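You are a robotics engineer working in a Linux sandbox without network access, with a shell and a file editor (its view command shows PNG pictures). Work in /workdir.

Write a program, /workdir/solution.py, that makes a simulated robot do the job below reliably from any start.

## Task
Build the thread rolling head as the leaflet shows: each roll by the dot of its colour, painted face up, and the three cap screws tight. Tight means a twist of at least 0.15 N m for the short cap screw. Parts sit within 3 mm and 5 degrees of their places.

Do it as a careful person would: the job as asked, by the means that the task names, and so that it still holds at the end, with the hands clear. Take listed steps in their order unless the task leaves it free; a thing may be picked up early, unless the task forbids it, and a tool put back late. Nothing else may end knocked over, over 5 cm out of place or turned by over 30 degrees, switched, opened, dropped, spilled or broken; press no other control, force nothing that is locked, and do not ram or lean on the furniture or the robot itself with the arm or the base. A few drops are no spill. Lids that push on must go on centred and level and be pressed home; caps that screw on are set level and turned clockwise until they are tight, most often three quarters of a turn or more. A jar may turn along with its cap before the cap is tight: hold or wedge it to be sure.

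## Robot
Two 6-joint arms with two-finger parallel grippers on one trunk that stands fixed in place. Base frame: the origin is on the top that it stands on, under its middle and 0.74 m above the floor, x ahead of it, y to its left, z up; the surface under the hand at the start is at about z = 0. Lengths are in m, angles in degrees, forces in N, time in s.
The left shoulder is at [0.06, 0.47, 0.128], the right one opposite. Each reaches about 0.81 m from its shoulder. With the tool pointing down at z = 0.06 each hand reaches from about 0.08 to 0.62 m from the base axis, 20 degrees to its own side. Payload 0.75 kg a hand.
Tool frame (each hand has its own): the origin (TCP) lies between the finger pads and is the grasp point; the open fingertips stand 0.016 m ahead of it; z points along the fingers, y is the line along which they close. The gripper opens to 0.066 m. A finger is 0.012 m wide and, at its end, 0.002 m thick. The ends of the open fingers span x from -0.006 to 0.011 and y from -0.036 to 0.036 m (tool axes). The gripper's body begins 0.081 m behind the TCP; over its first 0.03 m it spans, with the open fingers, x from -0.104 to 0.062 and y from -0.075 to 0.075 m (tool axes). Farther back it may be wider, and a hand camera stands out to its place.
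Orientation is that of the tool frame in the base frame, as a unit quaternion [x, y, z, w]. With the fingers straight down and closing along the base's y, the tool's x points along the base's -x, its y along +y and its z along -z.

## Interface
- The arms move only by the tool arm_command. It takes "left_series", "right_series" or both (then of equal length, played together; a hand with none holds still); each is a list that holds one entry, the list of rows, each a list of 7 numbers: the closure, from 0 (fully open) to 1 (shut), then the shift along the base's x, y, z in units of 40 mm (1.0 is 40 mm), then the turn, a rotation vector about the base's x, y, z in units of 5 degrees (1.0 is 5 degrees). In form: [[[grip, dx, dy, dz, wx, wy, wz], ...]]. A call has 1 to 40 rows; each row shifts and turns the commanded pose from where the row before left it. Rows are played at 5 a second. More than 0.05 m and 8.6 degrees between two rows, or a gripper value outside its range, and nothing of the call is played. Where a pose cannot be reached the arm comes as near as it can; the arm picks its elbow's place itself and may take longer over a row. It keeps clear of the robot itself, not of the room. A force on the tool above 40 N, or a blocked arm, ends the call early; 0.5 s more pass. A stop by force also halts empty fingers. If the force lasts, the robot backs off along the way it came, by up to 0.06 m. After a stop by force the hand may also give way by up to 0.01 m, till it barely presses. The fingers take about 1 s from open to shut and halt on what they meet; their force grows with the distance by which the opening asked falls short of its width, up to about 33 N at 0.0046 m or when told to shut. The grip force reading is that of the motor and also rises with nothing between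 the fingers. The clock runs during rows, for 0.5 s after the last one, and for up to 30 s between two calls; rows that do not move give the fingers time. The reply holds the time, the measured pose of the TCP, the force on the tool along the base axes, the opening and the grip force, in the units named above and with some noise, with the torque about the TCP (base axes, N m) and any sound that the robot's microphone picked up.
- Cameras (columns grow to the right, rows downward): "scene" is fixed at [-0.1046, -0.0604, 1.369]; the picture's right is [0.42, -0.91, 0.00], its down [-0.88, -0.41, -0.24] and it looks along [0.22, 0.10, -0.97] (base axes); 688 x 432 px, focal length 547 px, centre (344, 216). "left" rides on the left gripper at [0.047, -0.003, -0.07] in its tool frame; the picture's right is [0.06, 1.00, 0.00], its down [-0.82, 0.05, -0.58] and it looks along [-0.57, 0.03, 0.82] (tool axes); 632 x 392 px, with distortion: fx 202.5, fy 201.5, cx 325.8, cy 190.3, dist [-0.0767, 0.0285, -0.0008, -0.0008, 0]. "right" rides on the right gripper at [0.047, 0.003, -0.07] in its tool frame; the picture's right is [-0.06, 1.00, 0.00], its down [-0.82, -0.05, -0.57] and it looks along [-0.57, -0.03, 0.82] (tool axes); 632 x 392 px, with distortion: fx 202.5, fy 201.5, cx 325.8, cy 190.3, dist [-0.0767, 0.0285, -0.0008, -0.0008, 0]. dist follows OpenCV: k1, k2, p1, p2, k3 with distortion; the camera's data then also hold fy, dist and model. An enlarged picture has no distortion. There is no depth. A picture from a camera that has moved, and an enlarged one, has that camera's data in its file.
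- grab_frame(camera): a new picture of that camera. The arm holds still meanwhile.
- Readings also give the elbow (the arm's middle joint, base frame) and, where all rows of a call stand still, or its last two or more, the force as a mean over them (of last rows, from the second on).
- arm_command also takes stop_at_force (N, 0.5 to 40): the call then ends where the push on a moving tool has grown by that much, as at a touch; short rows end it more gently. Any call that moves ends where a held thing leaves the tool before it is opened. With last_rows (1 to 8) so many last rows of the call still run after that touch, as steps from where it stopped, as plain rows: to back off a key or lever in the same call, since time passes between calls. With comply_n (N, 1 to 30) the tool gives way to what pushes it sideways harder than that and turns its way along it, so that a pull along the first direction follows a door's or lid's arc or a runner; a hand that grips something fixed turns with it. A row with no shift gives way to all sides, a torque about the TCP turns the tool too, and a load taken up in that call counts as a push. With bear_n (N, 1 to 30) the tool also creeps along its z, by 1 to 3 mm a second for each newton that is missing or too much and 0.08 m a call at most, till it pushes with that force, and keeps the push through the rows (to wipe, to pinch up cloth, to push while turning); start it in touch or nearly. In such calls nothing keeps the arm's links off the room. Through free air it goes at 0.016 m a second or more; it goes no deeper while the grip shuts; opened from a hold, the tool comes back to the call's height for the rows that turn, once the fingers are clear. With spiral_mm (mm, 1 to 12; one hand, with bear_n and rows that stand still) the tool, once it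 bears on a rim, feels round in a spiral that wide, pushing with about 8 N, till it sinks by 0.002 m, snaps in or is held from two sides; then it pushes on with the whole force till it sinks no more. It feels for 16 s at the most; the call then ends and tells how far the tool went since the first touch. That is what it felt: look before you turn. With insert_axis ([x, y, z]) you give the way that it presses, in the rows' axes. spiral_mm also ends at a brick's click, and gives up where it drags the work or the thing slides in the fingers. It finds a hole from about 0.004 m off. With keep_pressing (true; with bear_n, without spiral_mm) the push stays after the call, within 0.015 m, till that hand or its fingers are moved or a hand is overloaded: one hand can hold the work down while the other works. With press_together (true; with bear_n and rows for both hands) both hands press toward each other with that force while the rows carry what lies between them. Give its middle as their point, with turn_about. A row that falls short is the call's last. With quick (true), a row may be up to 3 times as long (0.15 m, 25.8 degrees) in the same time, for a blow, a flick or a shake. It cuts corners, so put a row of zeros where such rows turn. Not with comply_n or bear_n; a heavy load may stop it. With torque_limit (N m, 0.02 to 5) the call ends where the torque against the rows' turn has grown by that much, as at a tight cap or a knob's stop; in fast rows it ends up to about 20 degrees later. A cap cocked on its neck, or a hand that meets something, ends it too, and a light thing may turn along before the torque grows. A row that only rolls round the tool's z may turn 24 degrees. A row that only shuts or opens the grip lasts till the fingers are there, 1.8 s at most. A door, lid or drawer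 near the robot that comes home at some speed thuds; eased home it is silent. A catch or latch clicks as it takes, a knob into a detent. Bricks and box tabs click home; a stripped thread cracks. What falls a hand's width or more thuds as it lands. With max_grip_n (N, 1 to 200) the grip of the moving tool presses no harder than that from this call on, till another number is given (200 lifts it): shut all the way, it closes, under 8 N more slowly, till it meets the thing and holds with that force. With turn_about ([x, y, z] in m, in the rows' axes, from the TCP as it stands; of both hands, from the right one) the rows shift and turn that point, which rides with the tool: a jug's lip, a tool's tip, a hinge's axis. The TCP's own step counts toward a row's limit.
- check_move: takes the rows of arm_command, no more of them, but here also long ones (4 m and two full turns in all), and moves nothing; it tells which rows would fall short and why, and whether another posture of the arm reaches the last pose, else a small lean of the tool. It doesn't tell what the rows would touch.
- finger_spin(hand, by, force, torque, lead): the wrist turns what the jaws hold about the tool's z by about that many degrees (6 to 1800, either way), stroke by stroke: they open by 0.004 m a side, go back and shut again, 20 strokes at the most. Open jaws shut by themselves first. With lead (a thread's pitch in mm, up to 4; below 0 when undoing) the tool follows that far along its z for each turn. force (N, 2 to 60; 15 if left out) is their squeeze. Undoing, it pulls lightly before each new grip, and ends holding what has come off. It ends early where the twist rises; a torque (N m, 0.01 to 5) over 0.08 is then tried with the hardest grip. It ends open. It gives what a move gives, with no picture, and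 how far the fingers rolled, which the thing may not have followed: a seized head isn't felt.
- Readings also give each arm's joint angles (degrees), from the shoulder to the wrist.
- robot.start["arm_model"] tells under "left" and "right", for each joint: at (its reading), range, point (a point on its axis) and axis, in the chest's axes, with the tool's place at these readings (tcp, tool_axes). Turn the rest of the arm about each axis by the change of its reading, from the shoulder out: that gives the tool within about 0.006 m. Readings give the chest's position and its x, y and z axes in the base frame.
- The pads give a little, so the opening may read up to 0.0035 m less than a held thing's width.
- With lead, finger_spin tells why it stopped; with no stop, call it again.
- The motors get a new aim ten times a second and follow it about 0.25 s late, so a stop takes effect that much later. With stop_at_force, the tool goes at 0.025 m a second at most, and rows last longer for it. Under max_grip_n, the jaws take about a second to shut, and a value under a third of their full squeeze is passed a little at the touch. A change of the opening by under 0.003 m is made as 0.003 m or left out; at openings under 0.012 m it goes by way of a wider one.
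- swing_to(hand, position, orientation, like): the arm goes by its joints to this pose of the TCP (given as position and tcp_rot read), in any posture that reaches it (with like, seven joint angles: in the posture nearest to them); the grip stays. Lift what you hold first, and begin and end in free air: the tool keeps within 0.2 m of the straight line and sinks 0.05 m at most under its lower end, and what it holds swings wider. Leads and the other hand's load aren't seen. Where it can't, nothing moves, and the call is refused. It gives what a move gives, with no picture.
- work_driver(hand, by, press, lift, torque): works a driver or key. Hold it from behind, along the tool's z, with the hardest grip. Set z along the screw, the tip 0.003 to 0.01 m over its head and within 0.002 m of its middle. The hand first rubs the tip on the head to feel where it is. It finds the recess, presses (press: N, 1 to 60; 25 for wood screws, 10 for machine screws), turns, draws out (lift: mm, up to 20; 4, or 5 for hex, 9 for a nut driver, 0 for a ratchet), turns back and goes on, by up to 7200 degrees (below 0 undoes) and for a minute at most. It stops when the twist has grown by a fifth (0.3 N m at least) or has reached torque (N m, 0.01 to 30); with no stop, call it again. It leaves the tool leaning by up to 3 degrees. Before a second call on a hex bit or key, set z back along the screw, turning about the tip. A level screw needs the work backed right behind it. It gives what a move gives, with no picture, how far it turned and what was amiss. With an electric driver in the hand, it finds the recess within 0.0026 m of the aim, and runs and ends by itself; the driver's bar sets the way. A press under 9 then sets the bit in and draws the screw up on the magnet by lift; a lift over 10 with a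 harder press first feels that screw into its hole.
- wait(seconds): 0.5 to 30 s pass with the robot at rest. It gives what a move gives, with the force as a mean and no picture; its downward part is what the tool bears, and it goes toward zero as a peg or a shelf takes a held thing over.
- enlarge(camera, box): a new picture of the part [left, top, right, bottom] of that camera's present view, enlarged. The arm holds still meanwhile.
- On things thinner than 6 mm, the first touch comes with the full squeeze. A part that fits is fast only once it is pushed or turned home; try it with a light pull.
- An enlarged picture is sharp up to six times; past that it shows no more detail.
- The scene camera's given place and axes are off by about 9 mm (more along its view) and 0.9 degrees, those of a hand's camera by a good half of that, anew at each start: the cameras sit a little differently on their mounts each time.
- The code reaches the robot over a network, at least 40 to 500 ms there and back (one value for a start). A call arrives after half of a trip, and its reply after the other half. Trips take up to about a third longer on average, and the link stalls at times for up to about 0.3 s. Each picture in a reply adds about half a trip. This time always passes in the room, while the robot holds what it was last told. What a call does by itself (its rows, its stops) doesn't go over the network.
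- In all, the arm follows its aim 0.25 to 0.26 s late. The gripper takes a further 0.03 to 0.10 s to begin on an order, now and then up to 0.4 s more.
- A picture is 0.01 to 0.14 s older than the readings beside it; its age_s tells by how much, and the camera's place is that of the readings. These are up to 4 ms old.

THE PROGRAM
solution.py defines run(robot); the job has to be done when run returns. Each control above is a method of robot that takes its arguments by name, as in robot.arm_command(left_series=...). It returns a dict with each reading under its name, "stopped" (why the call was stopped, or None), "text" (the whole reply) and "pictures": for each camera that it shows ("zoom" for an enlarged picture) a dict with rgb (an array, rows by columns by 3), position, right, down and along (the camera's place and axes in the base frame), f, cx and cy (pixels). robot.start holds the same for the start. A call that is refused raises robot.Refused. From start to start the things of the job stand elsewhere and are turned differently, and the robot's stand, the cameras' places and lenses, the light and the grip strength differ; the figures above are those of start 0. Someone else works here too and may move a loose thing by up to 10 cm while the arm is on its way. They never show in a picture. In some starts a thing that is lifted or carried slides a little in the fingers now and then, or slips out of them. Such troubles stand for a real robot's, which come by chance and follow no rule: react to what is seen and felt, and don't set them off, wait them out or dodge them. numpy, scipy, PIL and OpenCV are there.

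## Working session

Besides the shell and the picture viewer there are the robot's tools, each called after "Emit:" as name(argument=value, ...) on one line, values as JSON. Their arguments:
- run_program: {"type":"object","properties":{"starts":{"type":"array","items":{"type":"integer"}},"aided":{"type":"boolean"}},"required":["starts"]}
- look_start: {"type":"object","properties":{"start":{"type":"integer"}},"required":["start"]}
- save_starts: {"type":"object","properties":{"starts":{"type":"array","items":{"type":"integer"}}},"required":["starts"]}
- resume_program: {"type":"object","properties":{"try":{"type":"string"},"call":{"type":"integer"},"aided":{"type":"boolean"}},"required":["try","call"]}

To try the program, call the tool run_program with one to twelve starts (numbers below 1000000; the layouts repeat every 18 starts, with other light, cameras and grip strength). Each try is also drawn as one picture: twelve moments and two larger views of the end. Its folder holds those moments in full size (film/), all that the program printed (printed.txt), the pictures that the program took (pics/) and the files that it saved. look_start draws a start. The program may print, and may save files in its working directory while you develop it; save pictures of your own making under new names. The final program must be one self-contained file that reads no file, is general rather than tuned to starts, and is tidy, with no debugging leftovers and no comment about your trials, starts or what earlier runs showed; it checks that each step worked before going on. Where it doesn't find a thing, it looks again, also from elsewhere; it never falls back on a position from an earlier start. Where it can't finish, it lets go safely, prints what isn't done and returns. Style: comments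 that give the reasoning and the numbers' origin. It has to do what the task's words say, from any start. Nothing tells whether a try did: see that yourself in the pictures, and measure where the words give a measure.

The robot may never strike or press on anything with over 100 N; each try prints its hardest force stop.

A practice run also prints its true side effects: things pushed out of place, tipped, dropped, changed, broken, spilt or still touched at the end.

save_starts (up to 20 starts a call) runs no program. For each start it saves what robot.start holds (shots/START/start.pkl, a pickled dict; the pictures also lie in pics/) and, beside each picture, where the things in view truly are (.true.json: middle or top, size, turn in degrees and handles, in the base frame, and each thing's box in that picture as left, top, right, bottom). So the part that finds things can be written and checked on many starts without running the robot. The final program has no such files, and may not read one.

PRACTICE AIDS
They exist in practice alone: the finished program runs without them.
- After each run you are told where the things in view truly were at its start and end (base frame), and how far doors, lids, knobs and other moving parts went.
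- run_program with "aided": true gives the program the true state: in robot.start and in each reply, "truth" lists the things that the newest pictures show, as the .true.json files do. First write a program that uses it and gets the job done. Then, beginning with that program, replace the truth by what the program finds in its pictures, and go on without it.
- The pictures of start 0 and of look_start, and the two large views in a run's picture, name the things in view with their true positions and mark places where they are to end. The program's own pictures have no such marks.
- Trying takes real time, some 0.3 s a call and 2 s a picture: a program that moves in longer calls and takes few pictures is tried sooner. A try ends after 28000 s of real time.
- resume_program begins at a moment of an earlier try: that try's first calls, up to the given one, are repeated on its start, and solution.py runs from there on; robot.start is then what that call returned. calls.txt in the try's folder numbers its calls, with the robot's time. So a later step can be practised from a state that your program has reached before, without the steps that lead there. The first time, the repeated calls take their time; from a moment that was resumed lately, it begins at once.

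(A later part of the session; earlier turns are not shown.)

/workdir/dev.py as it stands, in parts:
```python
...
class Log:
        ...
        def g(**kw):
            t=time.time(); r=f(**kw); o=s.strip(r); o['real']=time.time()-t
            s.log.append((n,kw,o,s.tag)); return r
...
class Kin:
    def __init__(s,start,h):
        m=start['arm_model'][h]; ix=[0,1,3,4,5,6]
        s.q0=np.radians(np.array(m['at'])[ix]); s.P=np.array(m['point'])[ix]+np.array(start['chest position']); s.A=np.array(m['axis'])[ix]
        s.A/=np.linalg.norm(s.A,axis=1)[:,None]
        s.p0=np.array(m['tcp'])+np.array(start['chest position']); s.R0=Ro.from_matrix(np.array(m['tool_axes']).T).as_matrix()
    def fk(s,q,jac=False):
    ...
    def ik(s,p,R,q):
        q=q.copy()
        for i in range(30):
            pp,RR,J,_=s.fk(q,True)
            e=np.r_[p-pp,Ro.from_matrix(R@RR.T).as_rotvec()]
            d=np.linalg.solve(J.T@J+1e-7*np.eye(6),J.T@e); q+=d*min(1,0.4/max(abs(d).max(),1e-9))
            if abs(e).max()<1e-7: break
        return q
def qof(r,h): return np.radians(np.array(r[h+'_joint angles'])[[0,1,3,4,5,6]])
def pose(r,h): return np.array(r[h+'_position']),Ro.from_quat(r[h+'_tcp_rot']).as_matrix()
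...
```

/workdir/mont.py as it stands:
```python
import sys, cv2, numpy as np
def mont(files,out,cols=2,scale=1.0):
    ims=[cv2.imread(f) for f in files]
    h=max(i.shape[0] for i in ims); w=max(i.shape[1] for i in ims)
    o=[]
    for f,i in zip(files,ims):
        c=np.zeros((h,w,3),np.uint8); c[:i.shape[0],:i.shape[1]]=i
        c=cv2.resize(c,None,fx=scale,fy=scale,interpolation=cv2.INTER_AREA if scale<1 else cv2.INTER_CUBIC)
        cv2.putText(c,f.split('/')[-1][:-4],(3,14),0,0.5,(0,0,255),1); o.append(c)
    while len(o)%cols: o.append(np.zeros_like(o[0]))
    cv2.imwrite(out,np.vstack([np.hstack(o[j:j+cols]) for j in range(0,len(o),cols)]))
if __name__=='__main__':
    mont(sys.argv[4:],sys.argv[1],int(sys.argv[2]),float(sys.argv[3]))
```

```bash
cd /workdir; cat > a1.py <<'EOF'
import pickle,sys
from dev import *
np.set_printoptions(precision=2,suppress=True,linewidth=200)
lg=pickle.load(open(sys.argv[1]+'/log.pkl','rb')); st=lg[0][2]
K={h:Kin(st,h) for h in ('left','right')}; C={h:list(pose(st,h)) for h in K}; Q={h:qof(st,h) for h in K}
for i,(n,kw,r,tag) in enumerate(lg):
    if n!='arm_command': continue
    h='left' if 'left_series' in kw else 'right'
    for row in kw[h+'_series'][0]:
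        C[h][0]=C[h][0]+np.array(row[1:4])*.04; C[h][1]=Ro.from_rotvec(np.radians(row[4:])*5).as_matrix()@C[h][1]
    qr=qof(r,h); qc=K[h].ik(*C[h],qr); p,R=pose(r,h); qm=K[h].ik(p,R,qr); pf,Rf=K[h].fk(qr)
    if tag=='cal' and len(kw[h+'_series'][0])==1 or tag!='cal' and len(sys.argv)>2:
        print(i,tag,h[0],'qc',np.degrees(qc).round(1),'qc-qm',np.degrees(qc-qm),'fkerr',(pf-p)*1e3,'p-pc',((p-C[h][0])*1e3).round(1),r[h+'_ft_force'],r['stopped'] or '',[t['centre'][:2] for t in r['truth'] if 'body' in t['name']] if tag=='cal' else '')
EOF
python3 a1.py runs/004_start14; python3 a1.py runs/004_start13 | tail -12
```

```text
116 cal l qc [63.8 23.2 78.4  0.  78.4 63.7] qc-qm [-0.1   0.94 -0.33  0.27 -0.09 -0.5 ] fkerr [ 0.35 -0.07  0.81] p-pc [-0.7  1.6  5.9] [0.2, 0.2, 1.8]  [[0.266, 0.051]]
117 cal l qc [63.8 23.2 78.4  0.  78.4 63.7] qc-qm [-0.08  0.97 -0.46  0.27  0.   -0.47] fkerr [ 0.21 -0.28 -0.12] p-pc [-0.6  1.9  5.5] [-0.1, -0.5, 2.4]  [[0.266, 0.051]]
120 cal l qc [63.8 21.9 65.1  0.  93.  63.8] qc-qm [-0.11 -0.35 -0.56  0.3   0.04 -0.32] fkerr [ 0.37 -0.26  0.23] p-pc [-0.4  1.2 -5.8] [-1.1, 1.9, -1.2]  [[0.266, 0.051]]
123 cal l qc [63.8 23.2 78.4  0.  78.4 13.7] qc-qm [ 0.39  0.61  0.02 -0.69 -0.39  0.22] fkerr [ 0.2  -0.16  0.22] p-pc [0.2 1.4 5.1] [0.4, -0.6, 2.9]  [[0.266, 0.051]]
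126 cal l qc [ 63.8  23.2  78.4  -0.   78.4 -36.2] qc-qm [ 0.46 -0.02  0.18 -1.09 -1.2   0.48] fkerr [-0.37  0.22  0.2 ] p-pc [-1.5  3.   0.8] [-1.5, 3.1, -0.1]  [[0.266, 0.051]]
129 cal l qc [63.8 23.2 78.4  0.  78.4 63.7] qc-qm [ 0.13 -0.07 -0.46  0.05 -0.09  0.12] fkerr [-0.31  0.1  -0.04] p-pc [ 0.   2.7 -2.9] [-0.4, 0.7, -0.8]  [[0.266, 0.051]]
132 cal l qc [ 63.8  23.2  78.4   0.   78.3 113.7] qc-qm [-0.24 -0.04 -0.27  0.84 -0.7   0.05] fkerr [-0.02 -0.13 -0.18] p-pc [-0.8  3.7 -1.7] [-1.7, 2.9, -1.7]  [[0.266, 0.051]]
135 cal l qc [ 63.8  23.2  78.4   0.   78.3 163.8] qc-qm [-0.38 -0.19  0.44  1.   -1.7  -0.38] fkerr [-0.02 -0.09  0.65] p-pc [-1.4  3.7  0.8] [-2.5, 4.7, 0.2]  [[0.266, 0.051]]
138 cal l qc [ 67.7  41.7  50.5  -9.8 110.9  66.1] qc-qm [ 0.06  0.71 -1.09  0.09  0.46  0.  ] fkerr [ 0.27 -0.16  0.68] p-pc [0.  2.3 1. ] [-2.2, 5.4, -0.1]  [[0.266, 0.051]]
141 cal l qc [ 58.4  10.7 101.   17.4  48.   48.9] qc-qm [-0.15 -0.45 -0.39  0.39 -0.1  -0.4 ] fkerr [-0.03 -0.16  0.42] p-pc [-1.7  2.1 -6.4] [3.5, -4.0, -0.8]  [[0.266, 0.051]]
144 cal l qc [55.3 33.  65.9 20.5 95.7 54.6] qc-qm [-0.05  0.74 -1.17  0.38  0.59  0.01] fkerr [ 0.02 -0.09  0.03] p-pc [-0.9  2.7 -0.1] [-4.2, 4.7, -0.6]  [[0.266, 0.051]]
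147 cal l qc [ 73.8  18.4  89.7 -26.1  66.8  83.1] qc-qm [-0.05 -0.76 -0.07 -0.02 -0.33  0.32] fkerr [-0.1  -0.31  0.2 ] p-pc [-0.7  1.4 -6.5] [0.7, -4.4, -0.6]  [[0.266, 0.051]]
150 cal l qc [75.8 14.4 76.4  0.  89.2 75.7] qc-qm [-0.06 -0.83 -0.47  0.45 -0.   -0.18] fkerr [-0.41 -0.15  0.11] p-pc [ 0.9  1.  -8.7] [0.1, 0.5, -1.8]  [[0.266, 0.051]]
153 cal l qc [52.5 -3.6 99.7  0.  84.  52.5] qc-qm [ 0.18 -0.41  0.27  0.1  -0.37  0.05] fkerr [-0.14  0.29  0.53] p-pc [ 1.3  0.6 -1. ] [3.0, -3.5, 0.8]  [[0.266, 0.051]]
156 cal l qc [ 68.3  49.6  17.7   0.  112.7  68.3] qc-qm [ 0.62  1.01 -0.76  0.11 -0.21  0.77] fkerr [-0.53 -0.38  0.05] p-pc [-0.7 18.5 -1.1] [-2.0, 4.0, -1.2]  [[0.266, 0.051]]
159 cal l qc [ 58.6  31.3  39.9   0.  108.7  58.5] qc-qm [ 1.29  3.35 -7.51  0.15  3.29  0.99] fkerr [-0.24 -0.13  0.11] p-pc [ 4.2 14.8 -9.1] [4.2, -7.2, 1.9]  [[0.266, 0.051]]
163 cal r qc [68.4 47.8 35.6  0.  96.6 68.4] qc-qm [-0.36 -0.86  1.29  0.57 -0.95 -0.17] fkerr [-0.08 -0.13  0.43] p-pc [-1.3  0.8 -1.7] [-0.9, -2.6, 0.2]  [[0.266, 0.051]]
166 cal r qc [ 68.4  51.5  14.1   0.  114.4  68.4] qc-qm [-0.36 -5.1   3.03  0.62  2.17 -0.01] fkerr [-0.12 -0.05 -0.12] p-pc [ -1.2   1.2 -42.1] [-0.9, -1.2, 0.6]  [[0.266, 0.051]]
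169 cal r qc [ 68.4  47.8  35.7   0.   96.5 118.4] qc-qm [-0.33 -0.99 -8.63  1.12  7.26 -0.05] fkerr [-0.51 -0.21  0.3 ] p-pc [ -0.8  -4.  -54.7] [0.4, 1.7, -0.3]  [[0.266, 0.051]]
172 cal r qc [ 68.4  47.8  35.7   0.   96.5 168.4] qc-qm [-0.24 -0.94 -7.37  0.69  5.98  0.35] fkerr [-0.22 -0.11 -0.48] p-pc [ -1.3  -3.5 -47.6] [-3.8, -6.4, -0.3]  [[0.266, 0.051]]
175 cal r qc [68.4 47.8 35.6  0.  96.6 68.4] qc-qm [ -1.36  -0.08 -10.34   0.32   9.56  -0.69] fkerr [-0.05  0.25  0.31] p-pc [-11.9   3.  -54.8] [1.6, 14.0, -1.2]  [[0.267, 0.049]]
178 cal r qc [68.4 47.9 35.5  0.  96.7 18.4] qc-qm [ -0.49   0.35 -11.4   -0.31  10.23   0.  ] fkerr [-0.01 -0.38 -0.66] p-pc [ -6.4  -0.4 -56.1] [2.0, 8.7, -0.3]  [[0.265, 0.043]]
181 cal r qc [ 68.4  47.9  35.4  -0.   96.7 -31.6] qc-qm [  0.32   0.23 -10.3   -0.94   8.69   0.02] fkerr [ 0.05 -0.28 -0.51] p-pc [ -1.6  -3.6 -51.5] [-0.3, -2.8, -0.7]  [[0.265, 0.043]]
184 cal r qc [64.7 27.3 75.6 12.8 55.  59.4] qc-qm [ 1.15 -3.38 -4.75 -0.16  7.13  2.17] fkerr [-0.13 -0.13 -0.05] p-pc [ 12.5  -6.8 -54.1] [7.6, 5.7, -2.1]  [[0.265, 0.043]]
187 cal r qc [ 71.2  62.   14.6  -7.9 126.9  68.3] qc-qm [ 1.59 -1.6   0.83 -4.   15.86 -0.07] fkerr [ 0.12 -0.51 -0.23] p-pc [  0.7  -1.9 -43.2] [-0.3, -1.6, 0.6]  [[0.265, 0.043]]
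190 cal r qc [ 60.9  63.1  10.3  23.8 117.4  69.5] qc-qm [  1.97  18.24 -46.01  -5.    37.39  11.52] fkerr [-0.37  0.18  0.56] p-pc [ -3.5  -2.1 -54.8] [4.4, 9.5, 1.1]  [[0.265, 0.043]]
193 cal r qc [ 76.9  39.2  54.9 -24.6  80.7  79.7] qc-qm [  1.06   8.35 -26.3    1.11  31.53  -5.99] fkerr [ 0.24 -0.3   0.03] p-pc [ -6.8  -1.3 -53.2] [0.9, 9.0, -0.7]  [[0.265, 0.043]]
196 cal r qc [ 78.5  42.1  30.7   0.1 107.2  78.4] qc-qm [  1.83  15.46 -44.2    4.59  43.66   1.05] fkerr [-0.53 -0.06 -0.35] p-pc [ 30.8  -5.6 -82.7] [-0.1, 0.5, -2.8]  [[0.265, 0.043]]
199 cal r qc [ 72.9  56.3  14.   -0.1 108.2  72.9] qc-qm [-0.35 -1.87 -0.51  2.83 18.58  0.9 ] fkerr [-0.1  -0.2   0.33] p-pc [-14.3 -67.5 -65.1] [-0.3, -0.9, 1.1]  [[0.265, 0.043]]
202 cal r qc [63.9 22.4 64.4  0.  93.2 63.9] qc-qm [  3.    21.24 -45.24  -1.05  40.42   4.35] fkerr [-0.09 -0.29 -0.05] p-pc [-13.  -67.9 -71.1] [3.0, 3.7, 1.4]  [[0.265, 0.043]]
205 cal r qc [ 63.8  41.   29.    0.  110.   63.8] qc-qm [  2.65  22.1  -45.8   -0.99  40.68   3.58] fkerr [-0.13  0.13 -0.13] p-pc [-12.4 -71.6 -67.5] [-2.6, -4.9, -1.4]  [[0.265, 0.043]]
166 cal r qc [ 71.7  51.8  15.4   0.  112.8  71.6] qc-qm [ 0.3  -6.08  1.62  0.5   4.13  0.46] fkerr [-0.48  0.06 -0.2 ] p-pc [ -0.7 -16.9 -68.4] [-2.0, -2.5, -1.2]  [[0.244, 0.086]]
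169 cal r qc [ 71.7  49.4  33.8   0.   96.7 121.6] qc-qm [ 0.8   0.64 -7.61  1.14  8.25  2.73] fkerr [-0.33  0.08 -0.26] p-pc [  6.2 -19.2 -40.2] [-0.1, -5.1, 26.3]  [[0.246, 0.095]]
172 cal r qc [ 71.7  71.4 -10.4   0.  119.  171.6] qc-qm [  0.1   21.88 -50.68   1.09  30.29   4.99] fkerr [-0.39  0.69  0.64] p-pc [  0.3 -14.4 -40.6] [-1.0, -4.6, 19.5]  [[0.261, 0.1]]
175 cal r qc [ 71.7  66.    0.5   0.  113.6  71.6] qc-qm [  1.69  15.22 -43.77   0.73  28.2   -0.41] fkerr [-0.19 -0.15  0.75] p-pc [ 12.5 -23.5 -74.2] [3.0, 2.7, -1.3]  [[0.261, 0.1]]
178 cal r qc [ 71.7  66.    0.4   0.  113.6  21.6] qc-qm [  2.43  15.35 -43.62  -0.    28.11  -0.89] fkerr [-0.46  0.03  0.15] p-pc [ 17.2 -24.7 -72.1] [3.4, 1.3, -4.6]  [[0.24, 0.087]]
181 cal r qc [ 71.7  66.9  -1.3  -0.  114.5 -28.4] qc-qm [  1.    16.   -43.95  -0.84  27.05   0.69] fkerr [0.02 0.16 0.32] p-pc [  0.6 -20.3 -66.8] [-2.1, -7.8, -0.7]  [[0.226, 0.069]]
184 cal r qc [68.7 32.2 67.2 10.5 57.6 64.8] qc-qm [  3.79   0.45 -11.83  -1.44  13.34   5.51] fkerr [-0.58  0.15 -0.29] p-pc [ 33.7 -23.6 -53. ] [10.0, 5.2, 11.6]  [[0.224, 0.068]]
187 cal r qc [ 73.9  62.1  15.5  -6.3 126.1  72. ] qc-qm [ 3.39 -2.01 -0.76 -2.84 19.52  0.57] fkerr [-0.75  0.73 -0.1 ] p-pc [ 15.7 -24.8 -62.4] [3.2, 1.0, 8.5]  [[0.215, 0.073]]
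190 cal r qc [ 64.2  62.2  13.1  22.8 114.2  71.4] qc-qm [  5.42  18.17 -45.67  -7.13  39.21  13.84] fkerr [-0.12  0.18 -0.41] p-pc [ 22.4 -29.4 -58.6] [5.2, -7.0, 15.5]  [[0.215, 0.073]]
193 cal r qc [ 79.8  49.   36.9 -24.5  89.4  79. ] qc-qm [  3.34  16.38 -42.2   -1.69  41.72  -6.18] fkerr [-0.22  0.03  0.35] p-pc [  3.8 -19.9 -58.9] [-0.6, -2.2, 10.0]  [[0.213, 0.082]]
196 cal r qc [ 81.4  59.7  -2.4   0.  122.7  81.4] qc-qm [  4.89  27.08 -81.52  22.91  75.03  -3.75] fkerr [-0.01 -0.15  0.03] p-pc [ 103.7  -19.9 -139. ] [-0.3, -1.9, 10.4]  [[0.213, 0.082]]
199 cal r qc [ 75.2  58.   12.9  -1.  106.6  75.1] qc-qm [  2.5  -12.48   4.02  14.57  28.55   5.48] fkerr [-0.12 -0.19  0.  ] p-pc [  65.7  -78.7 -150.2] [-0.6, -2.9, 1.3]  [[0.23, 0.12]]
```

```bash
cd /workdir; python3 -c "
import pickle
lg=pickle.load(open('runs/004_start14/log.pkl','rb'))
base=set(lg[1][2])
import numpy as np
for i in (155,158,165,168,171,186,189,195):
    r=lg[i][2]; print(i,[l for l in r['text'].split('\n') if not l.startswith(('left_','right_','chest','time'))],r['stopped'])
for n in ('arm_command','enlarge'): print(n,np.mean([r['real'] for k,_,r,_ in lg if k==n]), sum(r['real'] for k,_,r,_ in lg if k==n))
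"; python3 a1.py runs/004_start14 1 | head -114 | cut -c1-110 | awk 'NR%19!=0' | sed -n 1,72p | cut -d' ' -f1-3,11-30; python3 mont.py v/a.png 3 0.7 $(ls runs/004_start14/pics/*zoom.png | head -12)
```

```text
155 ['left hand out of reach, approached as far as the arm can: row 9 (row 9: the arm is stretched; short by 0.018 m and 0.0 degrees)', "left joints allow a turn about the tool's z of: [240.0, -100.0]"] None
158 ["left joints allow a turn about the tool's z of: [230.0, -110.0]"] None
165 ['right hand out of reach, approached as far as the arm can: row 2 (row 2: the arm is stretched; short by 0.017 m and 0.0 degrees)', "right joints allow a turn about the tool's z of: [100.0, -240.0]"] None
168 ["right joints allow a turn about the tool's z of: [50.0, -290.0]"] None
171 ["right joints allow a turn about the tool's z of: [0.0, -340.0]"] None
186 ['right hand out of reach, approached as far as the arm can: row 6 (row 6: the arm is stretched; short by 0.001 m and 7.0 degrees)', "right joints allow a turn about the tool's z of: [100.0, -240.0]"] None
189 ["right joints allow a turn about the tool's z of: [110.0, -230.0]"] None
195 ["right hand out of reach, approached as far as the arm can: row 4 (row 4: the arm would meet the robot's body; short by 0.012 m and 2.0 degrees)", "right joints allow a turn about the tool's z of: [90.0, 0.0]"] None
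arm_command 1.1858561658589852 209.8965413570404
enlarge 1.2214192072550456 36.64257621765137
1 None l 83.6 63.7] qc-qm [-0.19  1.06 -0.68  0.06  0.28  0.26] fkerr [-0.2   0.14  0.
2 ('hyst', 0)  83.6 63.7] qc-qm [-0.24  0.73 -0.79  0.22  0.42 -0.39] fkerr [-0.24 -0
3 ('hyst', 0)  83.6 63.7] qc-qm [-0.41  0.69 -0.71  0.26  0.27 -0.43] fkerr [-0.2  -0
4 ('hyst', 0)  83.6 63.7] qc-qm [-0.32  0.6  -0.59  0.16  0.19 -0.19] fkerr [0.3  0.3
5 ('hyst', 0)  83.6 63.7] qc-qm [-0.21  0.66 -0.74  0.26  0.33 -0.07] fkerr [0.02 0.0
6 ('hyst', 0)  83.6 63.7] qc-qm [-0.18  0.61 -0.74  0.16  0.33 -0.01] fkerr [-0.2  -0
7 ('hyst', 0)  83.6 63.7] qc-qm [-0.33  0.59 -0.72  0.21  0.48 -0.14] fkerr [-0.36 -0
8 ('hyst', 0)  83.6 63.7] qc-qm [-0.33  0.57 -0.74  0.21  0.53 -0.13] fkerr [0.03 0.0
9 ('hyst', 0)  83.6 63.7] qc-qm [-0.25  0.55 -0.71  0.16  0.36 -0.13] fkerr [-0.04 -0
10 ('hyst', 0)  83.6 63.7] qc-qm [-0.33  0.6  -0.78  0.16  0.39 -0.19] fkerr [ 0.32 -
11 ('hyst', 0)  83.6 63.7] qc-qm [-0.25  0.58 -0.72  0.15  0.6  -0.02] fkerr [0.3  0.
12 ('hyst', 0)  83.6 63.7] qc-qm [ 0.    0.58 -0.75  0.15  0.63 -0.02] fkerr [0.3  0.
13 ('hyst', 0)  83.6 63.7] qc-qm [ 0.01  0.66 -0.96  0.15  0.76 -0.27] fkerr [-0.06 -
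14 ('hyst', 0)  83.6 63.7] qc-qm [ 0.09  0.53 -0.73  0.05  0.36 -0.2 ] fkerr [0.46 0.
15 ('hyst', 0)  83.6 63.7] qc-qm [ 0.14  0.55 -0.83  0.    0.53 -0.16] fkerr [-0.21 -
16 ('hyst', 0)  83.6 63.7] qc-qm [ 0.17  0.54 -0.79  0.    0.5  -0.16] fkerr [-0.06 
17 ('hyst', 0)  83.6 63.7] qc-qm [ 0.1   0.54 -0.83  0.11  0.59 -0.25] fkerr [-0.19 -
18 ('hyst', 0)  83.6 63.7] qc-qm [ 0.03  0.55 -0.88  0.06  0.74 -0.23] fkerr [ 0.19 -
20 ('hyst', 0)  83.6 63.7] qc-qm [-0.25  0.48 -0.58  0.26 -0.16 -0.05] fkerr [-0.38 -
21 ('hyst', 1)  83.6 63.7] qc-qm [-0.17  1.22 -0.82  0.2   0.43 -0.08] fkerr [-0.44 -
22 ('hyst', 1)  83.6 63.7] qc-qm [-0.14  0.75 -0.74  0.15  0.16 -0.04] fkerr [-0.38 -
23 ('hyst', 1)  83.6 63.7] qc-qm [-0.16  0.49 -0.71  0.2   0.04  0.05] fkerr [-0.42 -
24 ('hyst', 1) 0.  83.6 63.7] qc-qm [-0.16  0.25 -0.67  0.2  -0.01  0.05] fkerr [-0.39 -
25 ('hyst', 1)  83.6 63.7] qc-qm [-0.13  0.06 -0.68  0.2   0.2   0.07] fkerr [-0.25 -
26 ('hyst', 1)  83.6 63.7] qc-qm [-0.13 -0.19 -0.68  0.2   0.2   0.07] fkerr [ 0.48 -
27 ('hyst', 1)  83.6 63.7] qc-qm [-0.13 -0.51 -0.53  0.2  -0.14  0.08] fkerr [ 0.06 -
28 ('hyst', 1) 0.  83.6 63.7] qc-qm [-0.11 -0.76 -0.47  0.2  -0.19  0.09] fkerr [ 0.45 -
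29 ('hyst', 1)  83.6 63.7] qc-qm [-0.12 -1.05 -0.08  0.2  -0.54  0.08] fkerr [0.25 0.
30 ('hyst', 1)  83.6 63.7] qc-qm [-0.08 -0.9  -0.39  0.16  0.26  0.25] fkerr [-0.05 -
31 ('hyst', 1) 0.  83.6 63.7] qc-qm [-0.08 -0.58 -0.51  0.16  0.56  0.13] fkerr [-0.12 -
32 ('hyst', 1)  83.6 63.7] qc-qm [-0.04 -0.34 -0.45  0.32  0.46 -0.3 ] fkerr [-0.3  -
33 ('hyst', 1)  83.6 63.7] qc-qm [-0.04 -0.07 -0.52  0.26  0.35 -0.41] fkerr [-0.26  
34 ('hyst', 1)  83.6 63.7] qc-qm [-0.04  0.18 -0.52  0.26  0.35 -0.41] fkerr [-0.26  
35 ('hyst', 1) 0.  83.6 63.7] qc-qm [-0.06  0.46 -0.51  0.26  0.06  0.14] fkerr [-0.27 -
36 ('hyst', 1)  83.6 63.7] qc-qm [-0.06  0.68 -0.46  0.26  0.04  0.14] fkerr [-0.37 -
37 ('hyst', 1)  83.6 63.7] qc-qm [-0.11  0.71 -0.53  0.26  0.32  0.09] fkerr [-0.03  
39 ('hyst', 1)  83.6 63.7] qc-qm [-0.07  0.15 -0.57  0.36  0.21  0.12] fkerr [-0.21 -
40 ('hyst', 2)  83.6 63.7] qc-qm [-0.07  0.13 -0.19  0.3   0.17  0.12] fkerr [-0.07 -
41 ('hyst', 2)  83.6 63.7] qc-qm [-0.09  0.1  -0.44  0.35  0.1   0.09] fkerr [-0.  
42 ('hyst', 2)  83.6 63.7] qc-qm [-0.08  0.12 -0.41  0.35 -0.2   0.1 ] fkerr [-0.01 -
43 ('hyst', 2)  83.6 63.7] qc-qm [-0.1   0.03 -0.56  0.3  -0.11  0.1 ] fkerr [ 0.2 
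44 ('hyst', 2)  83.6 63.7] qc-qm [-0.12  0.05 -0.8   0.35  0.02  0.07] fkerr [ 0.15 -
45 ('hyst', 2)  83.6 63.7] qc-qm [-0.05  0.05 -0.81  0.25 -0.01  0.27] fkerr [-0.08 -
46 ('hyst', 2)  83.6 63.7] qc-qm [-0.08  0.11 -0.91  0.36  0.08 -0.12] fkerr [-0.18 -
47 ('hyst', 2)  83.6 63.7] qc-qm [-0.08  0.14 -0.82  0.31  0.07 -0.12] fkerr [-0.17 -
48 ('hyst', 2)  83.6 63.7] qc-qm [-0.07  0.2  -1.13  0.26  0.16 -0.1 ] fkerr [-0.17 -
49 ('hyst', 2)  83.6 63.7] qc-qm [-0.06  0.05 -0.97  0.31  0.08 -0.09] fkerr [-0.47 -
50 ('hyst', 2)  83.6 63.7] qc-qm [-0.07  0.13 -0.79  0.27  0.43 -0.09] fkerr [-0.37 -
51 ('hyst', 2)  83.6 63.7] qc-qm [-0.08  0.12 -0.53  0.32  0.32 -0.12] fkerr [-0.42 -
52 ('hyst', 2)  83.6 63.7] qc-qm [-0.05  0.08 -0.36  0.26  0.3  -0.08] fkerr [-0.34 -
53 ('hyst', 2)  83.6 63.7] qc-qm [-0.03  0.05 -0.12  0.16  0.03 -0.04] fkerr [-0.2  -
54 ('hyst', 2)  83.6 63.7] qc-qm [-0.06  0.11 -0.15  0.21  0.15 -0.08] fkerr [-0.34  
55 ('hyst', 2)  83.6 63.7] qc-qm [-0.09  0.16 -0.29  0.21  0.23 -0.11] fkerr [-0.2  -
56 ('hyst', 2)  83.6 63.7] qc-qm [-0.03  0.11 -0.15  0.1   0.09 -0.04] fkerr [-0.44 -
58 ('hyst', 2)  83.6 63.7] qc-qm [-0.06  0.13 -0.65  0.15 -0.05 -0.07] fkerr [-0.41 -
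59 ('hyst', 3)  83.6 63.7] qc-qm [-0.05  0.12 -0.57  0.42 -0.04 -0.1 ] fkerr [-0.16 -
60 ('hyst', 3) 83.6 63.7] qc-qm [-0.02  0.16 -0.62  0.07  0.17 -0.08] fkerr [ 0.14 -
61 ('hyst', 3)  83.6 63.7] qc-qm [-0.03  0.08 -0.5   0.24  0.08 -0.17] fkerr [0.21 0.
62 ('hyst', 3) 83.6 63.7] qc-qm [-0.05  0.11 -0.55  0.    0.35 -0.1 ] fkerr [ 0.29 -
63 ('hyst', 3)  83.6 63.7] qc-qm [-0.04  0.19 -0.69  0.12  0.45 -0.16] fkerr [ 0.56 -
64 ('hyst', 3) 83.6 63.7] qc-qm [-0.    0.08 -0.57  0.19  0.34 -0.08] fkerr [0.14 0.
65 ('hyst', 3)  83.6 63.7] qc-qm [-0.01  0.14 -0.66 -0.21  0.42 -0.22] fkerr [-0.06 -
66 ('hyst', 3) 63.7] qc-qm [ 0.04  0.05 -0.49 -0.14  0.23 -0.11] fkerr [-0.08  
67 ('hyst', 3) 83.6 63.7] qc-qm [ 0.01  0.21 -0.68  0.03  0.21 -0.12] fkerr [-0.08  
68 ('hyst', 3) 83.6 63.7] qc-qm [ 0.03  0.15 -0.59 -0.11  0.07  0.15] fkerr [-0.04 -
69 ('hyst', 3) 63.7] qc-qm [ 0.01  0.1  -0.49  0.28 -0.04  0.15] fkerr [ 0.2  -
70 ('hyst', 3) 83.6 63.7] qc-qm [ 0.01  0.2  -0.59  0.47  0.08  0.18] fkerr [ 0.12  
71 ('hyst', 3) 63.7] qc-qm [ 0.01  0.21 -0.67  0.56  0.19  0.11] fkerr [ 0.01 -
72 ('hyst', 3) 83.6 63.7] qc-qm [ 0.03  0.17 -0.56  0.13  0.18  0.13] fkerr [-0.29  
73 ('hyst', 3) 63.7] qc-qm [-0.01  0.21 -0.59  0.38  0.16  0.12] fkerr [-0.02 -
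74 ('hyst', 3)  83.6 63.7] qc-qm [-0.03  0.2  -0.57  0.46  0.21  0.15] fkerr [ 0.22 -
75 ('hyst', 3) 83.6 63.7] qc-qm [ 0.04  0.17 -0.51  0.5   0.09  0.16] fkerr [-0.03 -
```

View /workdir/v/a.png

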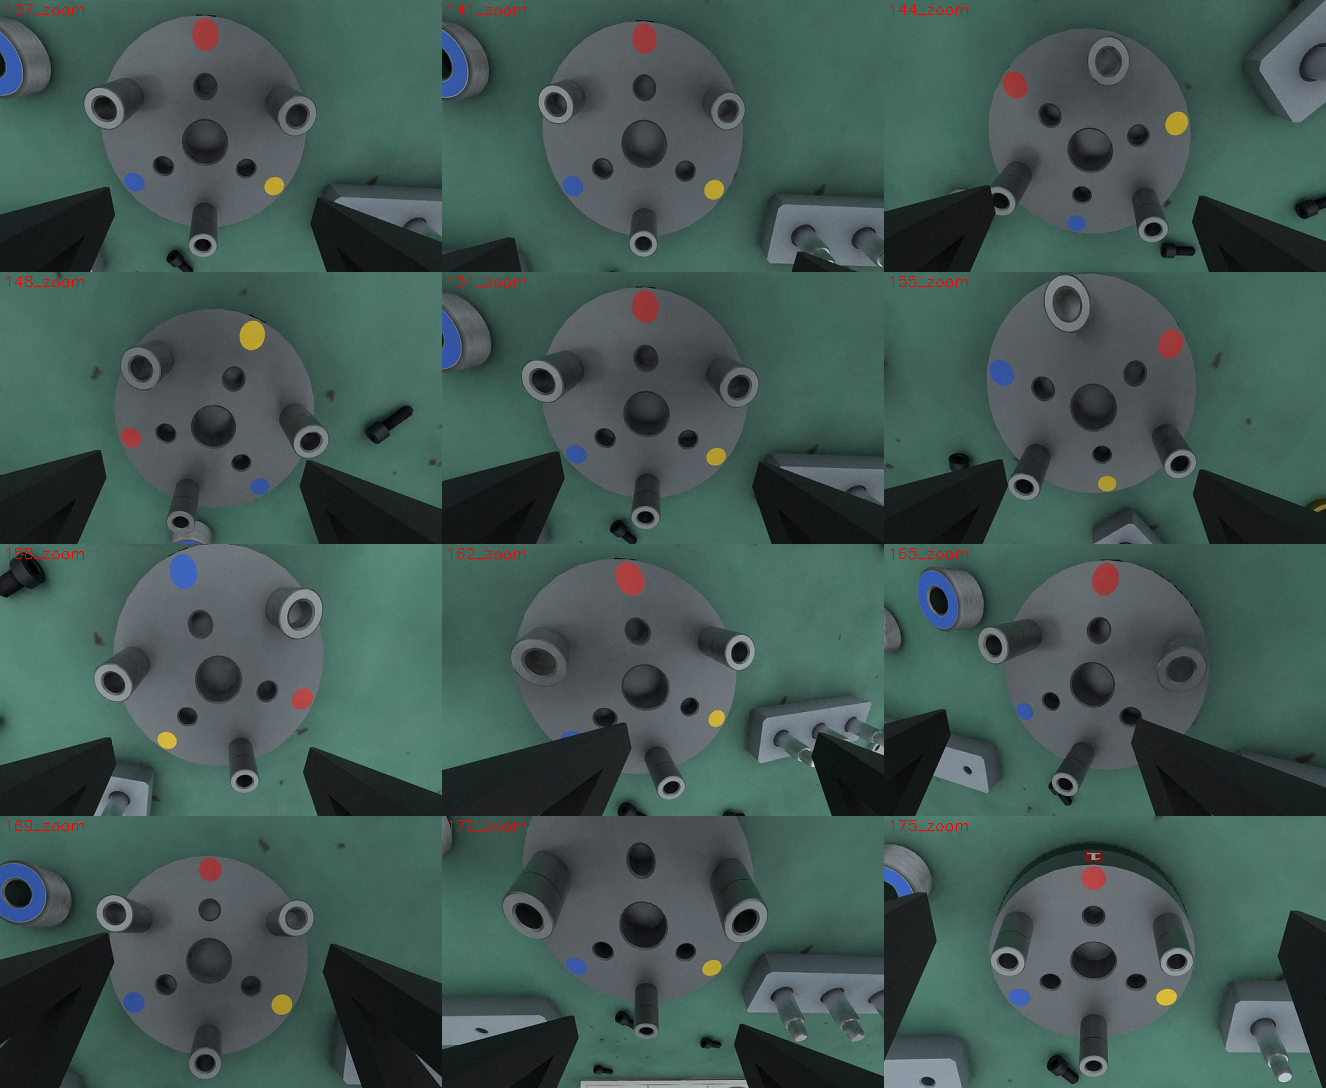

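```bash
cd /workdir; cat > vis0.py <<'EOF'
import numpy as np, cv2, pickle, glob, json
from scipy.spatial.transform import Rotation as Ro
from scipy.optimize import least_squares
from scipy.ndimage import map_coordinates
def load(run):
    lg=pickle.load(open(run+'/log.pkl','rb')); fs=sorted(glob.glob(run+'/pics/*.png')); fs=[f for f in fs if not f.split('/')[-1].startswith('000')]
    fs.sort(key=lambda f:int(f.split('/')[-1].split('_')[0]))
    out=[]; k=0; last=lg[0][2]
    for i,(n,kw,r,tag) in enumerate(lg):
        if 'left_position' in r: last=r
        if i and r['pictures']:
            p=dict(list(r['pictures'].values())[0]); p['rgb']=cv2.imread(fs[k])[:,:,::-1].copy(); p['file']=fs[k]; k+=1
            p['cam']=kw['camera']; p['read']=last; p['tag']=tag; p['truth']=r.get('truth'); p['i']=i; out.append(p)
    return lg,out
def camR(p): 
    U,_,V=np.linalg.svd(np.array([p['right'],p['down'],p['along']])); return U@V
def proj(p,X): return X[...,:2]/X[...,2:]*p['f']+np.array([p['cx'],p['cy']])-0.5
def circ(c,r,n=24):
    a=np.arange(n)*2*np.pi/n; d=np.c_[np.cos(a),np.sin(a),0*a]
    return np.array(c)+r*d,np.c_[-d[:,1],d[:,0],0*a]
def edges(img,uv,nrm,w):
    s=np.arange(-w-1,w+1.01,.5); g=uv[:,None]+s[None,:,None]*nrm[:,None]
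    pr=cv2.remap(img,g[...,0].astype('f4'),g[...,1].astype('f4'),cv2.INTER_LINEAR,borderMode=cv2.BORDER_REPLICATE)
    d=np.linalg.norm(pr[:,2:]-pr[:,:-2],axis=2); s=s[1:-1]
    k=np.argmax((d*np.exp(-.5*(s/w)**2))[:,1:-1],1)+1; i=np.arange(len(uv)); a,b,c=d[i,k-1],d[i,k],d[i,k+1]
    off=s[k]+.5*np.clip(.5*(a-c)/np.minimum(a-2*b+c,-1e-6),-1,1)
    ok=(uv[:,0]>3)&(uv[:,1]>3)&(uv[:,0]<img.shape[1]-4)&(uv[:,1]<img.shape[0]-4)
    return off,b*ok
EOF
cat > a2.py <<'EOF'
from vis0 import *
from dev import pose,qof
np.set_printoptions(precision=2,suppress=True,linewidth=200)
names='Rd rd Rh rh rc Rp rpo rpi hp'.split()
G=np.array([47,5.5,24,5.2,10.5,44,7.5,4.5,35.])
def model(G):
    Rd,rd,Rh,rh,rc,Rp,rpo,rpi,hp=G; L=[circ([0,0,0],55,72),circ([0,0,0],rc)]
    for k in range(3):
        a=np.radians(120*k); u=np.array([np.cos(a),np.sin(a),0])
        L+=[circ(Rd*u,rd),circ(Rh*u,rh),circ(-Rp*u+[0,0,hp],rpo),circ(-Rp*u+[0,0,hp],rpi)]
    return np.vstack([l[0] for l in L]),np.vstack([l[1] for l in L])
def tr(x,P): return Ro.from_rotvec(x[:3]).apply(P)+x[3:]
V=[]
for run in sys.argv[1:] if (sys:=__import__('sys')) else 0:
    lg,ps=load(run)
    for p in ps:
        if p['cam']!='left' : continue
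        t=[t for t in lg[0][2]['truth'] if 'body' in t['name']][0]
        B=np.array([*t['centre'][:2],.034])*1e3; Rb=Ro.from_euler('z',t['yaw']-90,degrees=True).as_matrix()
        Rc=camR(p); x=np.r_[Ro.from_matrix(Rc@Rb).as_rotvec(),Rc@(B-p['position']*1e3)]
        hsv=cv2.cvtColor(p['rgb'],cv2.COLOR_RGB2HSV); H,S=hsv[...,0],hsv[...,1]; dots=[]
        D=np.array([[47*np.cos(a),47*np.sin(a),0] for a in np.radians([0,120,240])])
        pd=proj(p,tr(x,D))
        for m,q in zip([((H<8)|(H>170))&(S>110),(H>100)&(H<125)&(S>110),(H>18)&(H<35)&(S>130)],[pd[0],pd[2],pd[1]]):
            n,_,st,ce=cv2.connectedComponentsWithStats(m.astype('u1')); c=[ce[i] for i in range(1,n) if 150<st[i,4]<3000]
            dots.append(min(c,key=lambda c:np.linalg.norm(c-q)) if c else None)
        if any(d is None for d in dots): continue
        dots=np.array([dots[0],dots[2],dots[1]]); x0=x.copy()
        if np.linalg.norm(dots-pd,axis=1).max()>90: dots=dots[[0,2,1]]
        x=least_squares(lambda x:np.r_[(proj(p,tr(x,D))-dots).ravel(),(x-x0)[:3]*20],x).x
        p['x']=x; p['img']=cv2.GaussianBlur(p['rgb'].astype('f4'),(0,0),1); p['B']=B; p['Rb']=Rb; p['run']=run; V.append(p)
for w in (14,10,6,4,3,2,2):
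    P,T=model(G)
    for p in V:
        for it in range(2):
            uv=proj(p,tr(p['x'],P)); t=proj(p,tr(p['x'],P+T*.01))-uv; t/=np.linalg.norm(t,axis=1)[:,None]; n=np.c_[t[:,1],-t[:,0]]
            o,s=edges(p['img'],uv,n,w); p['m']=(uv+o[:,None]*n,n,np.minimum(s/8,1))
            p['x']=least_squares(lambda x:((proj(p,tr(x,P))-p['m'][0])*n).sum(1)*p['m'][2],p['x'],loss='cauchy',f_scale=w/4).x
    if w<=6:
        def f(z):
            P,_=model(z[:9]); return np.concatenate([((proj(p,tr(z[9+6*i:15+6*i],P))-p['m'][0])*p['m'][1]).sum(1)*p['m'][2] for i,p in enumerate(V)])
        z=least_squares(f,np.r_[G,np.concatenate([p['x'] for p in V])],loss='cauchy',f_scale=w/4,x_scale='jac',max_nfev=8).x; G=z[:9]
        for i,p in enumerate(V): p['x']=z[9+6*i:15+6*i]
        print(dict(zip(names,G.round(2))),np.median(abs(f(z))))
out=[]
for p in V:
    Rcb=Ro.from_rotvec(p['x'][:3]).as_matrix(); Rc=Rcb@p['Rb'].T; c=p['B']-Rc.T@p['x'][3:]
    pt,Rt=pose(p['read'],'left'); Rr=camR(p); dR=Rc.T@Rr; ptt=c+dR@(pt*1e3-p['position']*1e3)
    res=abs(((proj(p,tr(p['x'],P))-p['m'][0])*p['m'][1]).sum(1))
    print(p['run'][-2:],np.degrees(qof(p['read'],'left')),'rot',np.degrees(Ro.from_matrix(dR).as_rotvec()),'cam',c-p['position']*1e3,'tcp',ptt-pt*1e3,np.median(res).round(2))
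    out.append(dict(run=p['run'],read=p['read'],Rc=Rc,c=c/1e3,Rr=Rr,cr=p['position'],res=np.median(res)))
pickle.dump(out,open('v/cal.pkl','wb'))
EOF
python3 a2.py runs/004_start14 runs/004_start13
```

```text
{'Rd': np.float64(48.17), 'rd': np.float64(5.83), 'Rh': np.float64(26.52), 'rh': np.float64(4.87), 'rc': np.float64(12.48), 'Rp': np.float64(44.01), 'rpo': np.float64(7.4), 'rpi': np.float64(4.64), 'hp': np.float64(34.92)} 0.43677226786278506
{'Rd': np.float64(48.25), 'rd': np.float64(5.93), 'Rh': np.float64(27.0), 'rh': np.float64(5.55), 'rc': np.float64(12.69), 'Rp': np.float64(44.27), 'rpo': np.float64(7.4), 'rpi': np.float64(4.77), 'hp': np.float64(34.73)} 0.27045195365773134
{'Rd': np.float64(48.24), 'rd': np.float64(5.93), 'Rh': np.float64(27.5), 'rh': np.float64(5.93), 'rc': np.float64(12.7), 'Rp': np.float64(44.31), 'rpo': np.float64(7.39), 'rpi': np.float64(4.81), 'hp': np.float64(34.66)} 0.20841006126895378
{'Rd': np.float64(48.24), 'rd': np.float64(5.93), 'Rh': np.float64(27.55), 'rh': np.float64(5.99), 'rc': np.float64(12.71), 'Rp': np.float64(44.31), 'rpo': np.float64(7.38), 'rpi': np.float64(4.83), 'hp': np.float64(34.69)} 0.16431087338268066
{'Rd': np.float64(48.24), 'rd': np.float64(5.93), 'Rh': np.float64(27.55), 'rh': np.float64(5.99), 'rc': np.float64(12.71), 'Rp': np.float64(44.31), 'rpo': np.float64(7.38), 'rpi': np.float64(4.83), 'hp': np.float64(34.7)} 0.1620739054121212
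14 [63.9 22.4 78.7 -0.3 78.5 64.2] rot [ 1.47  1.2  -2.35] cam [ 4.29  6.89 -9.82] tcp [  2.94   6.75 -10.73] 0.15
14 [63.9 22.3 65.6 -0.3 92.9 64.1] rot [ 1.49  1.27 -2.31] cam [  4.46   7.08 -10.7 ] tcp [  3.07   7.05 -11.62] 0.14
14 [63.4 22.6 78.4  0.7 78.7 13.5] rot [ 1.73  0.58 -2.39] cam [ 7.06  4.09 -9.36] tcp [  4.91   4.92 -10.72] 0.16
14 [ 63.4  23.2  78.3   1.   79.6 -36.6] rot [ 1.44  0.02 -2.4 ] cam [ 6.82  0.32 -9.37] tcp [  4.88   2.43 -10.52] 0.16
14 [63.7 23.3 78.9  0.  78.5 63.6] rot [ 1.47  1.24 -2.34] cam [ 4.4  6.8 -9.5] tcp [  3.     6.71 -10.43] 0.13
14 [ 64.1  23.3  78.7  -0.9  79.  113.8] rot [ 0.9   1.41 -2.3 ] cam [  0.48   6.28 -10.2 ] tcp [  0.36   6.2  -10.29] 0.15
14 [ 64.2  23.4  77.9  -1.   80.1 164.2] rot [ 0.31  1.06 -2.31] cam [ -1.34   3.36 -10.98] tcp [ -0.64   4.14 -10.53] 0.16
14 [ 67.6  41.   51.4  -9.8 110.5  66.1] rot [ 1.52  2.04 -1.61] cam [ 4.29  9.71 -6.1 ] tcp [ 2.96 10.07 -6.9 ] 0.19
14 [55.3 32.3 67.  20.1 95.1 54.6] rot [ 0.29  1.34 -2.79] cam [ 0.59  6.48 -8.93] tcp [-1.23  6.27 -9.21] 0.12
14 [75.9 15.2 76.9 -0.4 89.2 75.9] rot [ 1.55  1.04 -2.31] cam [  6.51   7.57 -10.74] tcp [  5.43   7.57 -11.46] 0.14
14 [52.3 -3.3 99.4  0.  84.4 52.4] rot [ 1.38  1.44 -2.34] cam [  4.39   4.31 -10.71] tcp [  2.73   4.12 -11.8 ] 0.19
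14 [ 67.8  49.   17.7  -0.1 113.3  67.6] rot [ 1.52  1.13 -2.32] cam [  4.04   9.22 -11.09] tcp [  2.79   9.19 -11.93] 0.15
14 [ 57.3  28.   47.4  -0.1 105.5  57.4] rot [ 1.43  1.35 -2.31] cam [  3.16   7.   -11.51] tcp [  1.66   6.92 -12.49] 0.14
13 [64.4 14.4 90.7 -0.2 74.4 64.6] rot [-58.79  22.17   6.94] cam [  32.75  108.62 -103.25] tcp [ 10.56  44.13 -85.14] 1.12
13 [64.3 13.9 78.5 -0.2 88.9 64.6] rot [-0.54 -2.09 -3.99] cam [ -5.62   2.11 -10.71] tcp [-2.91 -1.9  -8.97] 0.2
13 [64.  14.5 90.6  0.9 74.7 13.8] rot [-0.82 -2.13 -4.15] cam [ 0.67  0.8  -9.67] tcp [ 0.58 -2.5  -7.96] 0.24
13 [ 63.9  15.1  90.4   1.2  75.2 -36.2] rot [-0.88 -1.92 -4.15] cam [ 2.92 -5.29 -8.44] tcp [ 1.81 -5.84 -7.95] 0.29
13 [64.1 15.2 91.2  0.1 73.8 64. ] rot [-57.49  22.87   5.64] cam [ 34.09 103.9  -96.17] tcp [ 10.13  39.4  -78.76] 1.15
13 [ 64.6  15.1  90.8  -0.9  74.7 114.8] rot [-0.3  -1.99 -4.23] cam [-10.98  -0.57  -8.67] tcp [-5.82 -3.25 -7.78] 0.27
13 [ 64.7  15.5  89.8  -1.   75.8 164.8] rot [-0.31 -1.77 -4.22] cam [-12.17  -6.63  -7.57] tcp [-6.51 -6.43 -8.08] 0.27
13 [ 68.4  30.7  69.3  -9.2 103.3  68.1] rot [-18.33  23.85  27.51] cam [ 44.95  57.79 -48.05] tcp [  0.45  46.24 -67.7 ] 0.93
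13 [ 58.6   3.7 110.9  17.5  45.8  48.5] rot [-46.12  14.78   6.3 ] cam [ 20.42  68.25 -90.68] tcp [ 11.64  29.18 -63.34] 1.12
13 [55.1 23.5 81.1 20.  90.1 52.5] rot [-1.73 -2.32 -3.28] cam [ -7.75   3.41 -10.54] tcp [-4.32  0.   -9.93] 0.24
13 [ 75.2  11.9 100.1 -26.8  64.9  85.8] rot [ 0.84 -1.62 -4.64] cam [-4.62  1.89 -8.17] tcp [-3.34 -3.39 -6.09] 0.36
13 [ 76.8   8.5  94.2 -12.9  76.1  79.5] rot [-62.92  42.21  -3.18] cam [ 111.68  147.16 -105.26] tcp [ 62.99  75.25 -96.35] 1.08
```

```bash
cd /workdir; cat > a3.py <<'EOF'
from vis0 import *
from dev import *
np.set_printoptions(precision=2,suppress=True,linewidth=200)
D=[d for d in pickle.load(open('v/cal.pkl','rb')) if d['res']<.5]
for run in ('runs/004_start14','runs/004_start13'):
    lg=pickle.load(open(run+'/log.pkl','rb')); K=Kin(lg[0][2],'left'); E=[d for d in D if d['run']==run]
    t=[t for t in lg[0][2]['truth'] if 'body' in t['name']][0]; B=np.array([*t['centre'][:2],.034])
    for d in E:
        p,R=pose(d['read'],'left'); d['q']=K.ik(p,R,qof(d['read'],'left')); p,R=K.fk(d['q'])
        d['m']=R.T@(d['cr']-p); d['Rm']=d['Rr']@R
    print('mount',np.mean([d['m'] for d in E],0)*1e3,np.std([d['m'] for d in E],0)*1e3); print(np.mean([d['Rm'] for d in E],0).round(4).tolist())
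    m=np.mean([d['m'] for d in E],0); Rm=Ro.from_matrix(np.mean([d['Rm'] for d in E],0)).as_matrix()
    for sag in (0,1):
      def f(z,prior=True):
        o=[]
        for d in E:
            p,R,J,pt=K.fk(d['q'],True)
            tau=np.array([J[3:,j]@np.cross(sum(mm*(c-pt[j]) for mm,c,k in ((.8,(pt[1]+pt[2])/2,1),(.6,pt[3],2),(1.,pt[4]+.4*(p-pt[4]),5)) if k>=j),[0,0,-9.81]) for j in range(6)])
            p,R=K.fk(d['q']+np.radians(z[:6])+sag*np.radians(z[14:20])*tau)
            c=p+R@(m+z[6:9]/1e3); Rc=Rm@(R@Ro.from_rotvec(np.radians(z[9:12])).as_matrix()).T
            ct=B+[0,0,z[12]/1e3]+(d['c']-B)*(1+z[13]/100)
            o.append(np.r_[(c-ct)*1e3,np.degrees(Ro.from_matrix(Rc.T@d['Rc']).as_rotvec())])
        o=np.array(o)
        return np.r_[(o/[.4,.4,.4,.1,.1,.1]).ravel(),z[:6]/2,z[6:9]/5,z[9:12]/.6,z[12]/3,z[13]/2,z[14:]/1] if prior else o
      s=least_squares(f,np.zeros(20)); z=s.x; sd=np.sqrt(np.diag(np.linalg.inv(s.jac.T@s.jac)))
      print(run,'dq',z[:6],'dm',z[6:9],'dR',z[9:12],'dz',z[12],'scale%',z[13],'sag',z[14:]); print(' sd',sd); print('rms',f(z,False).std(0))
    print(f(z,False))
EOF
python3 a3.py
```

```text
mount [ 47.32  -2.92 -70.01] [0.14 0.21 0.19]
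[[0.059, 0.9983, -0.0003], [-0.8162, 0.0481, -0.5757], [-0.5747, 0.0342, 0.8177]]
runs/004_start14 dq [-0.44  0.38 -0.49 -0.04  1.27 -2.58] dm [-0.85  2.66  7.37] dR [-0.47  0.67  0.2 ] dz -0.07454891487979388 scale% 1.5438708020515175 sag [0. 0. 0. 0. 0. 0.]
 sd [0.02 0.05 0.11 0.04 0.12 0.57 0.19 0.49 0.69 0.04 0.04 0.57 0.94 0.17 1.   1.   1.   1.   1.   1.  ]
rms [0.38 0.4  0.3  0.07 0.05 0.05]
runs/004_start14 dq [-0.44  0.6  -0.66 -0.04  1.24 -2.58] dm [-0.85  2.7   7.21] dR [-0.46  0.66  0.2 ] dz 0.007186340717081936 scale% 1.4901445634407111 sag [-0.   -0.03  0.04 -0.14 -0.07 -0.  ]
 sd [0.02 0.17 1.   0.04 0.12 0.57 0.19 0.49 0.77 0.04 0.04 0.57 0.99 0.17 1.   0.02 0.24 0.3  0.29 1.  ]
rms [0.36 0.41 0.19 0.08 0.04 0.05]
[[-0.04  0.1   0.11 -0.04 -0.02  0.05]
 [-0.22  0.03 -0.15  0.07  0.    0.03]
 [-0.09 -0.14  0.25  0.07  0.02  0.06]
 [ 0.02 -0.19  0.09 -0.02  0.02 -0.05]
 [ 0.18 -0.23 -0.26  0.02 -0.05  0.01]
 [-0.02  0.2  -0.07 -0.03  0.04 -0.07]
 [-0.28  0.16 -0.08 -0.03 -0.07 -0.  ]
 [-0.19  0.31 -0.2   0.07  0.08 -0.04]
 [ 0.29  0.46 -0.3  -0.22 -0.04  0.09]
 [-0.31 -1.16  0.09  0.05 -0.02  0.01]
 [-0.94 -0.32  0.32  0.1  -0.02 -0.01]
 [ 0.68  0.14  0.24 -0.04 -0.03 -0.03]
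 [-0.12  0.5  -0.03  0.01 -0.05  0.08]]
mount [ 47.34  -2.81 -69.94] [0.12 0.2  0.1 ]
[[0.0609, 0.9981, 0.0003], [-0.8168, 0.05, -0.5748], [-0.5738, 0.0347, 0.8183]]
runs/004_start13 dq [ 1.22 -0.12  0.38 -1.33 -1.58 -2.47] dm [1.7  4.07 3.2 ] dR [-0.06 -0.36  0.17] dz 2.227576364421382 scale% 1.1874827792909997 sag [0. 0. 0. 0. 0. 0.]
 sd [0.03 0.06 0.11 0.04 0.15 0.57 0.33 0.52 0.79 0.04 0.04 0.57 1.17 0.57 1.   1.   1.   1.   1.   1.  ]
rms [0.15 0.36 0.06 0.3  0.05 0.09]
runs/004_start13 dq [ 1.26  1.66  2.54 -1.37 -1.46 -2.41] dm [1.9  4.16 2.28] dR [-0.08 -0.3   0.17] dz 2.474095564270951 scale% 1.8915063876773877 sag [ 0.   -0.27 -0.56 -0.49  1.73  0.  ]
 sd [0.03 0.5  1.13 0.05 0.15 0.57 0.37 0.52 0.88 0.05 0.05 0.57 1.2  0.67 1.   0.07 0.29 0.24 0.48 1.  ]
rms [0.14 0.5  0.34 0.17 0.08 0.07]
[[ 0.3   0.24  0.11  0.04 -0.01  0.06]
 [-0.14  0.1   0.02  0.04  0.03 -0.04]
 [ 0.17 -0.05  0.1   0.04  0.07 -0.08]
 [ 0.2   0.15 -0.02 -0.04  0.16  0.07]
 [-0.01 -0.12  0.04  0.02  0.09 -0.03]
 [ 0.09 -1.08  0.52  0.22 -0.08 -0.13]
 [ 0.2   0.71 -0.72 -0.39 -0.07 -0.12]]
```

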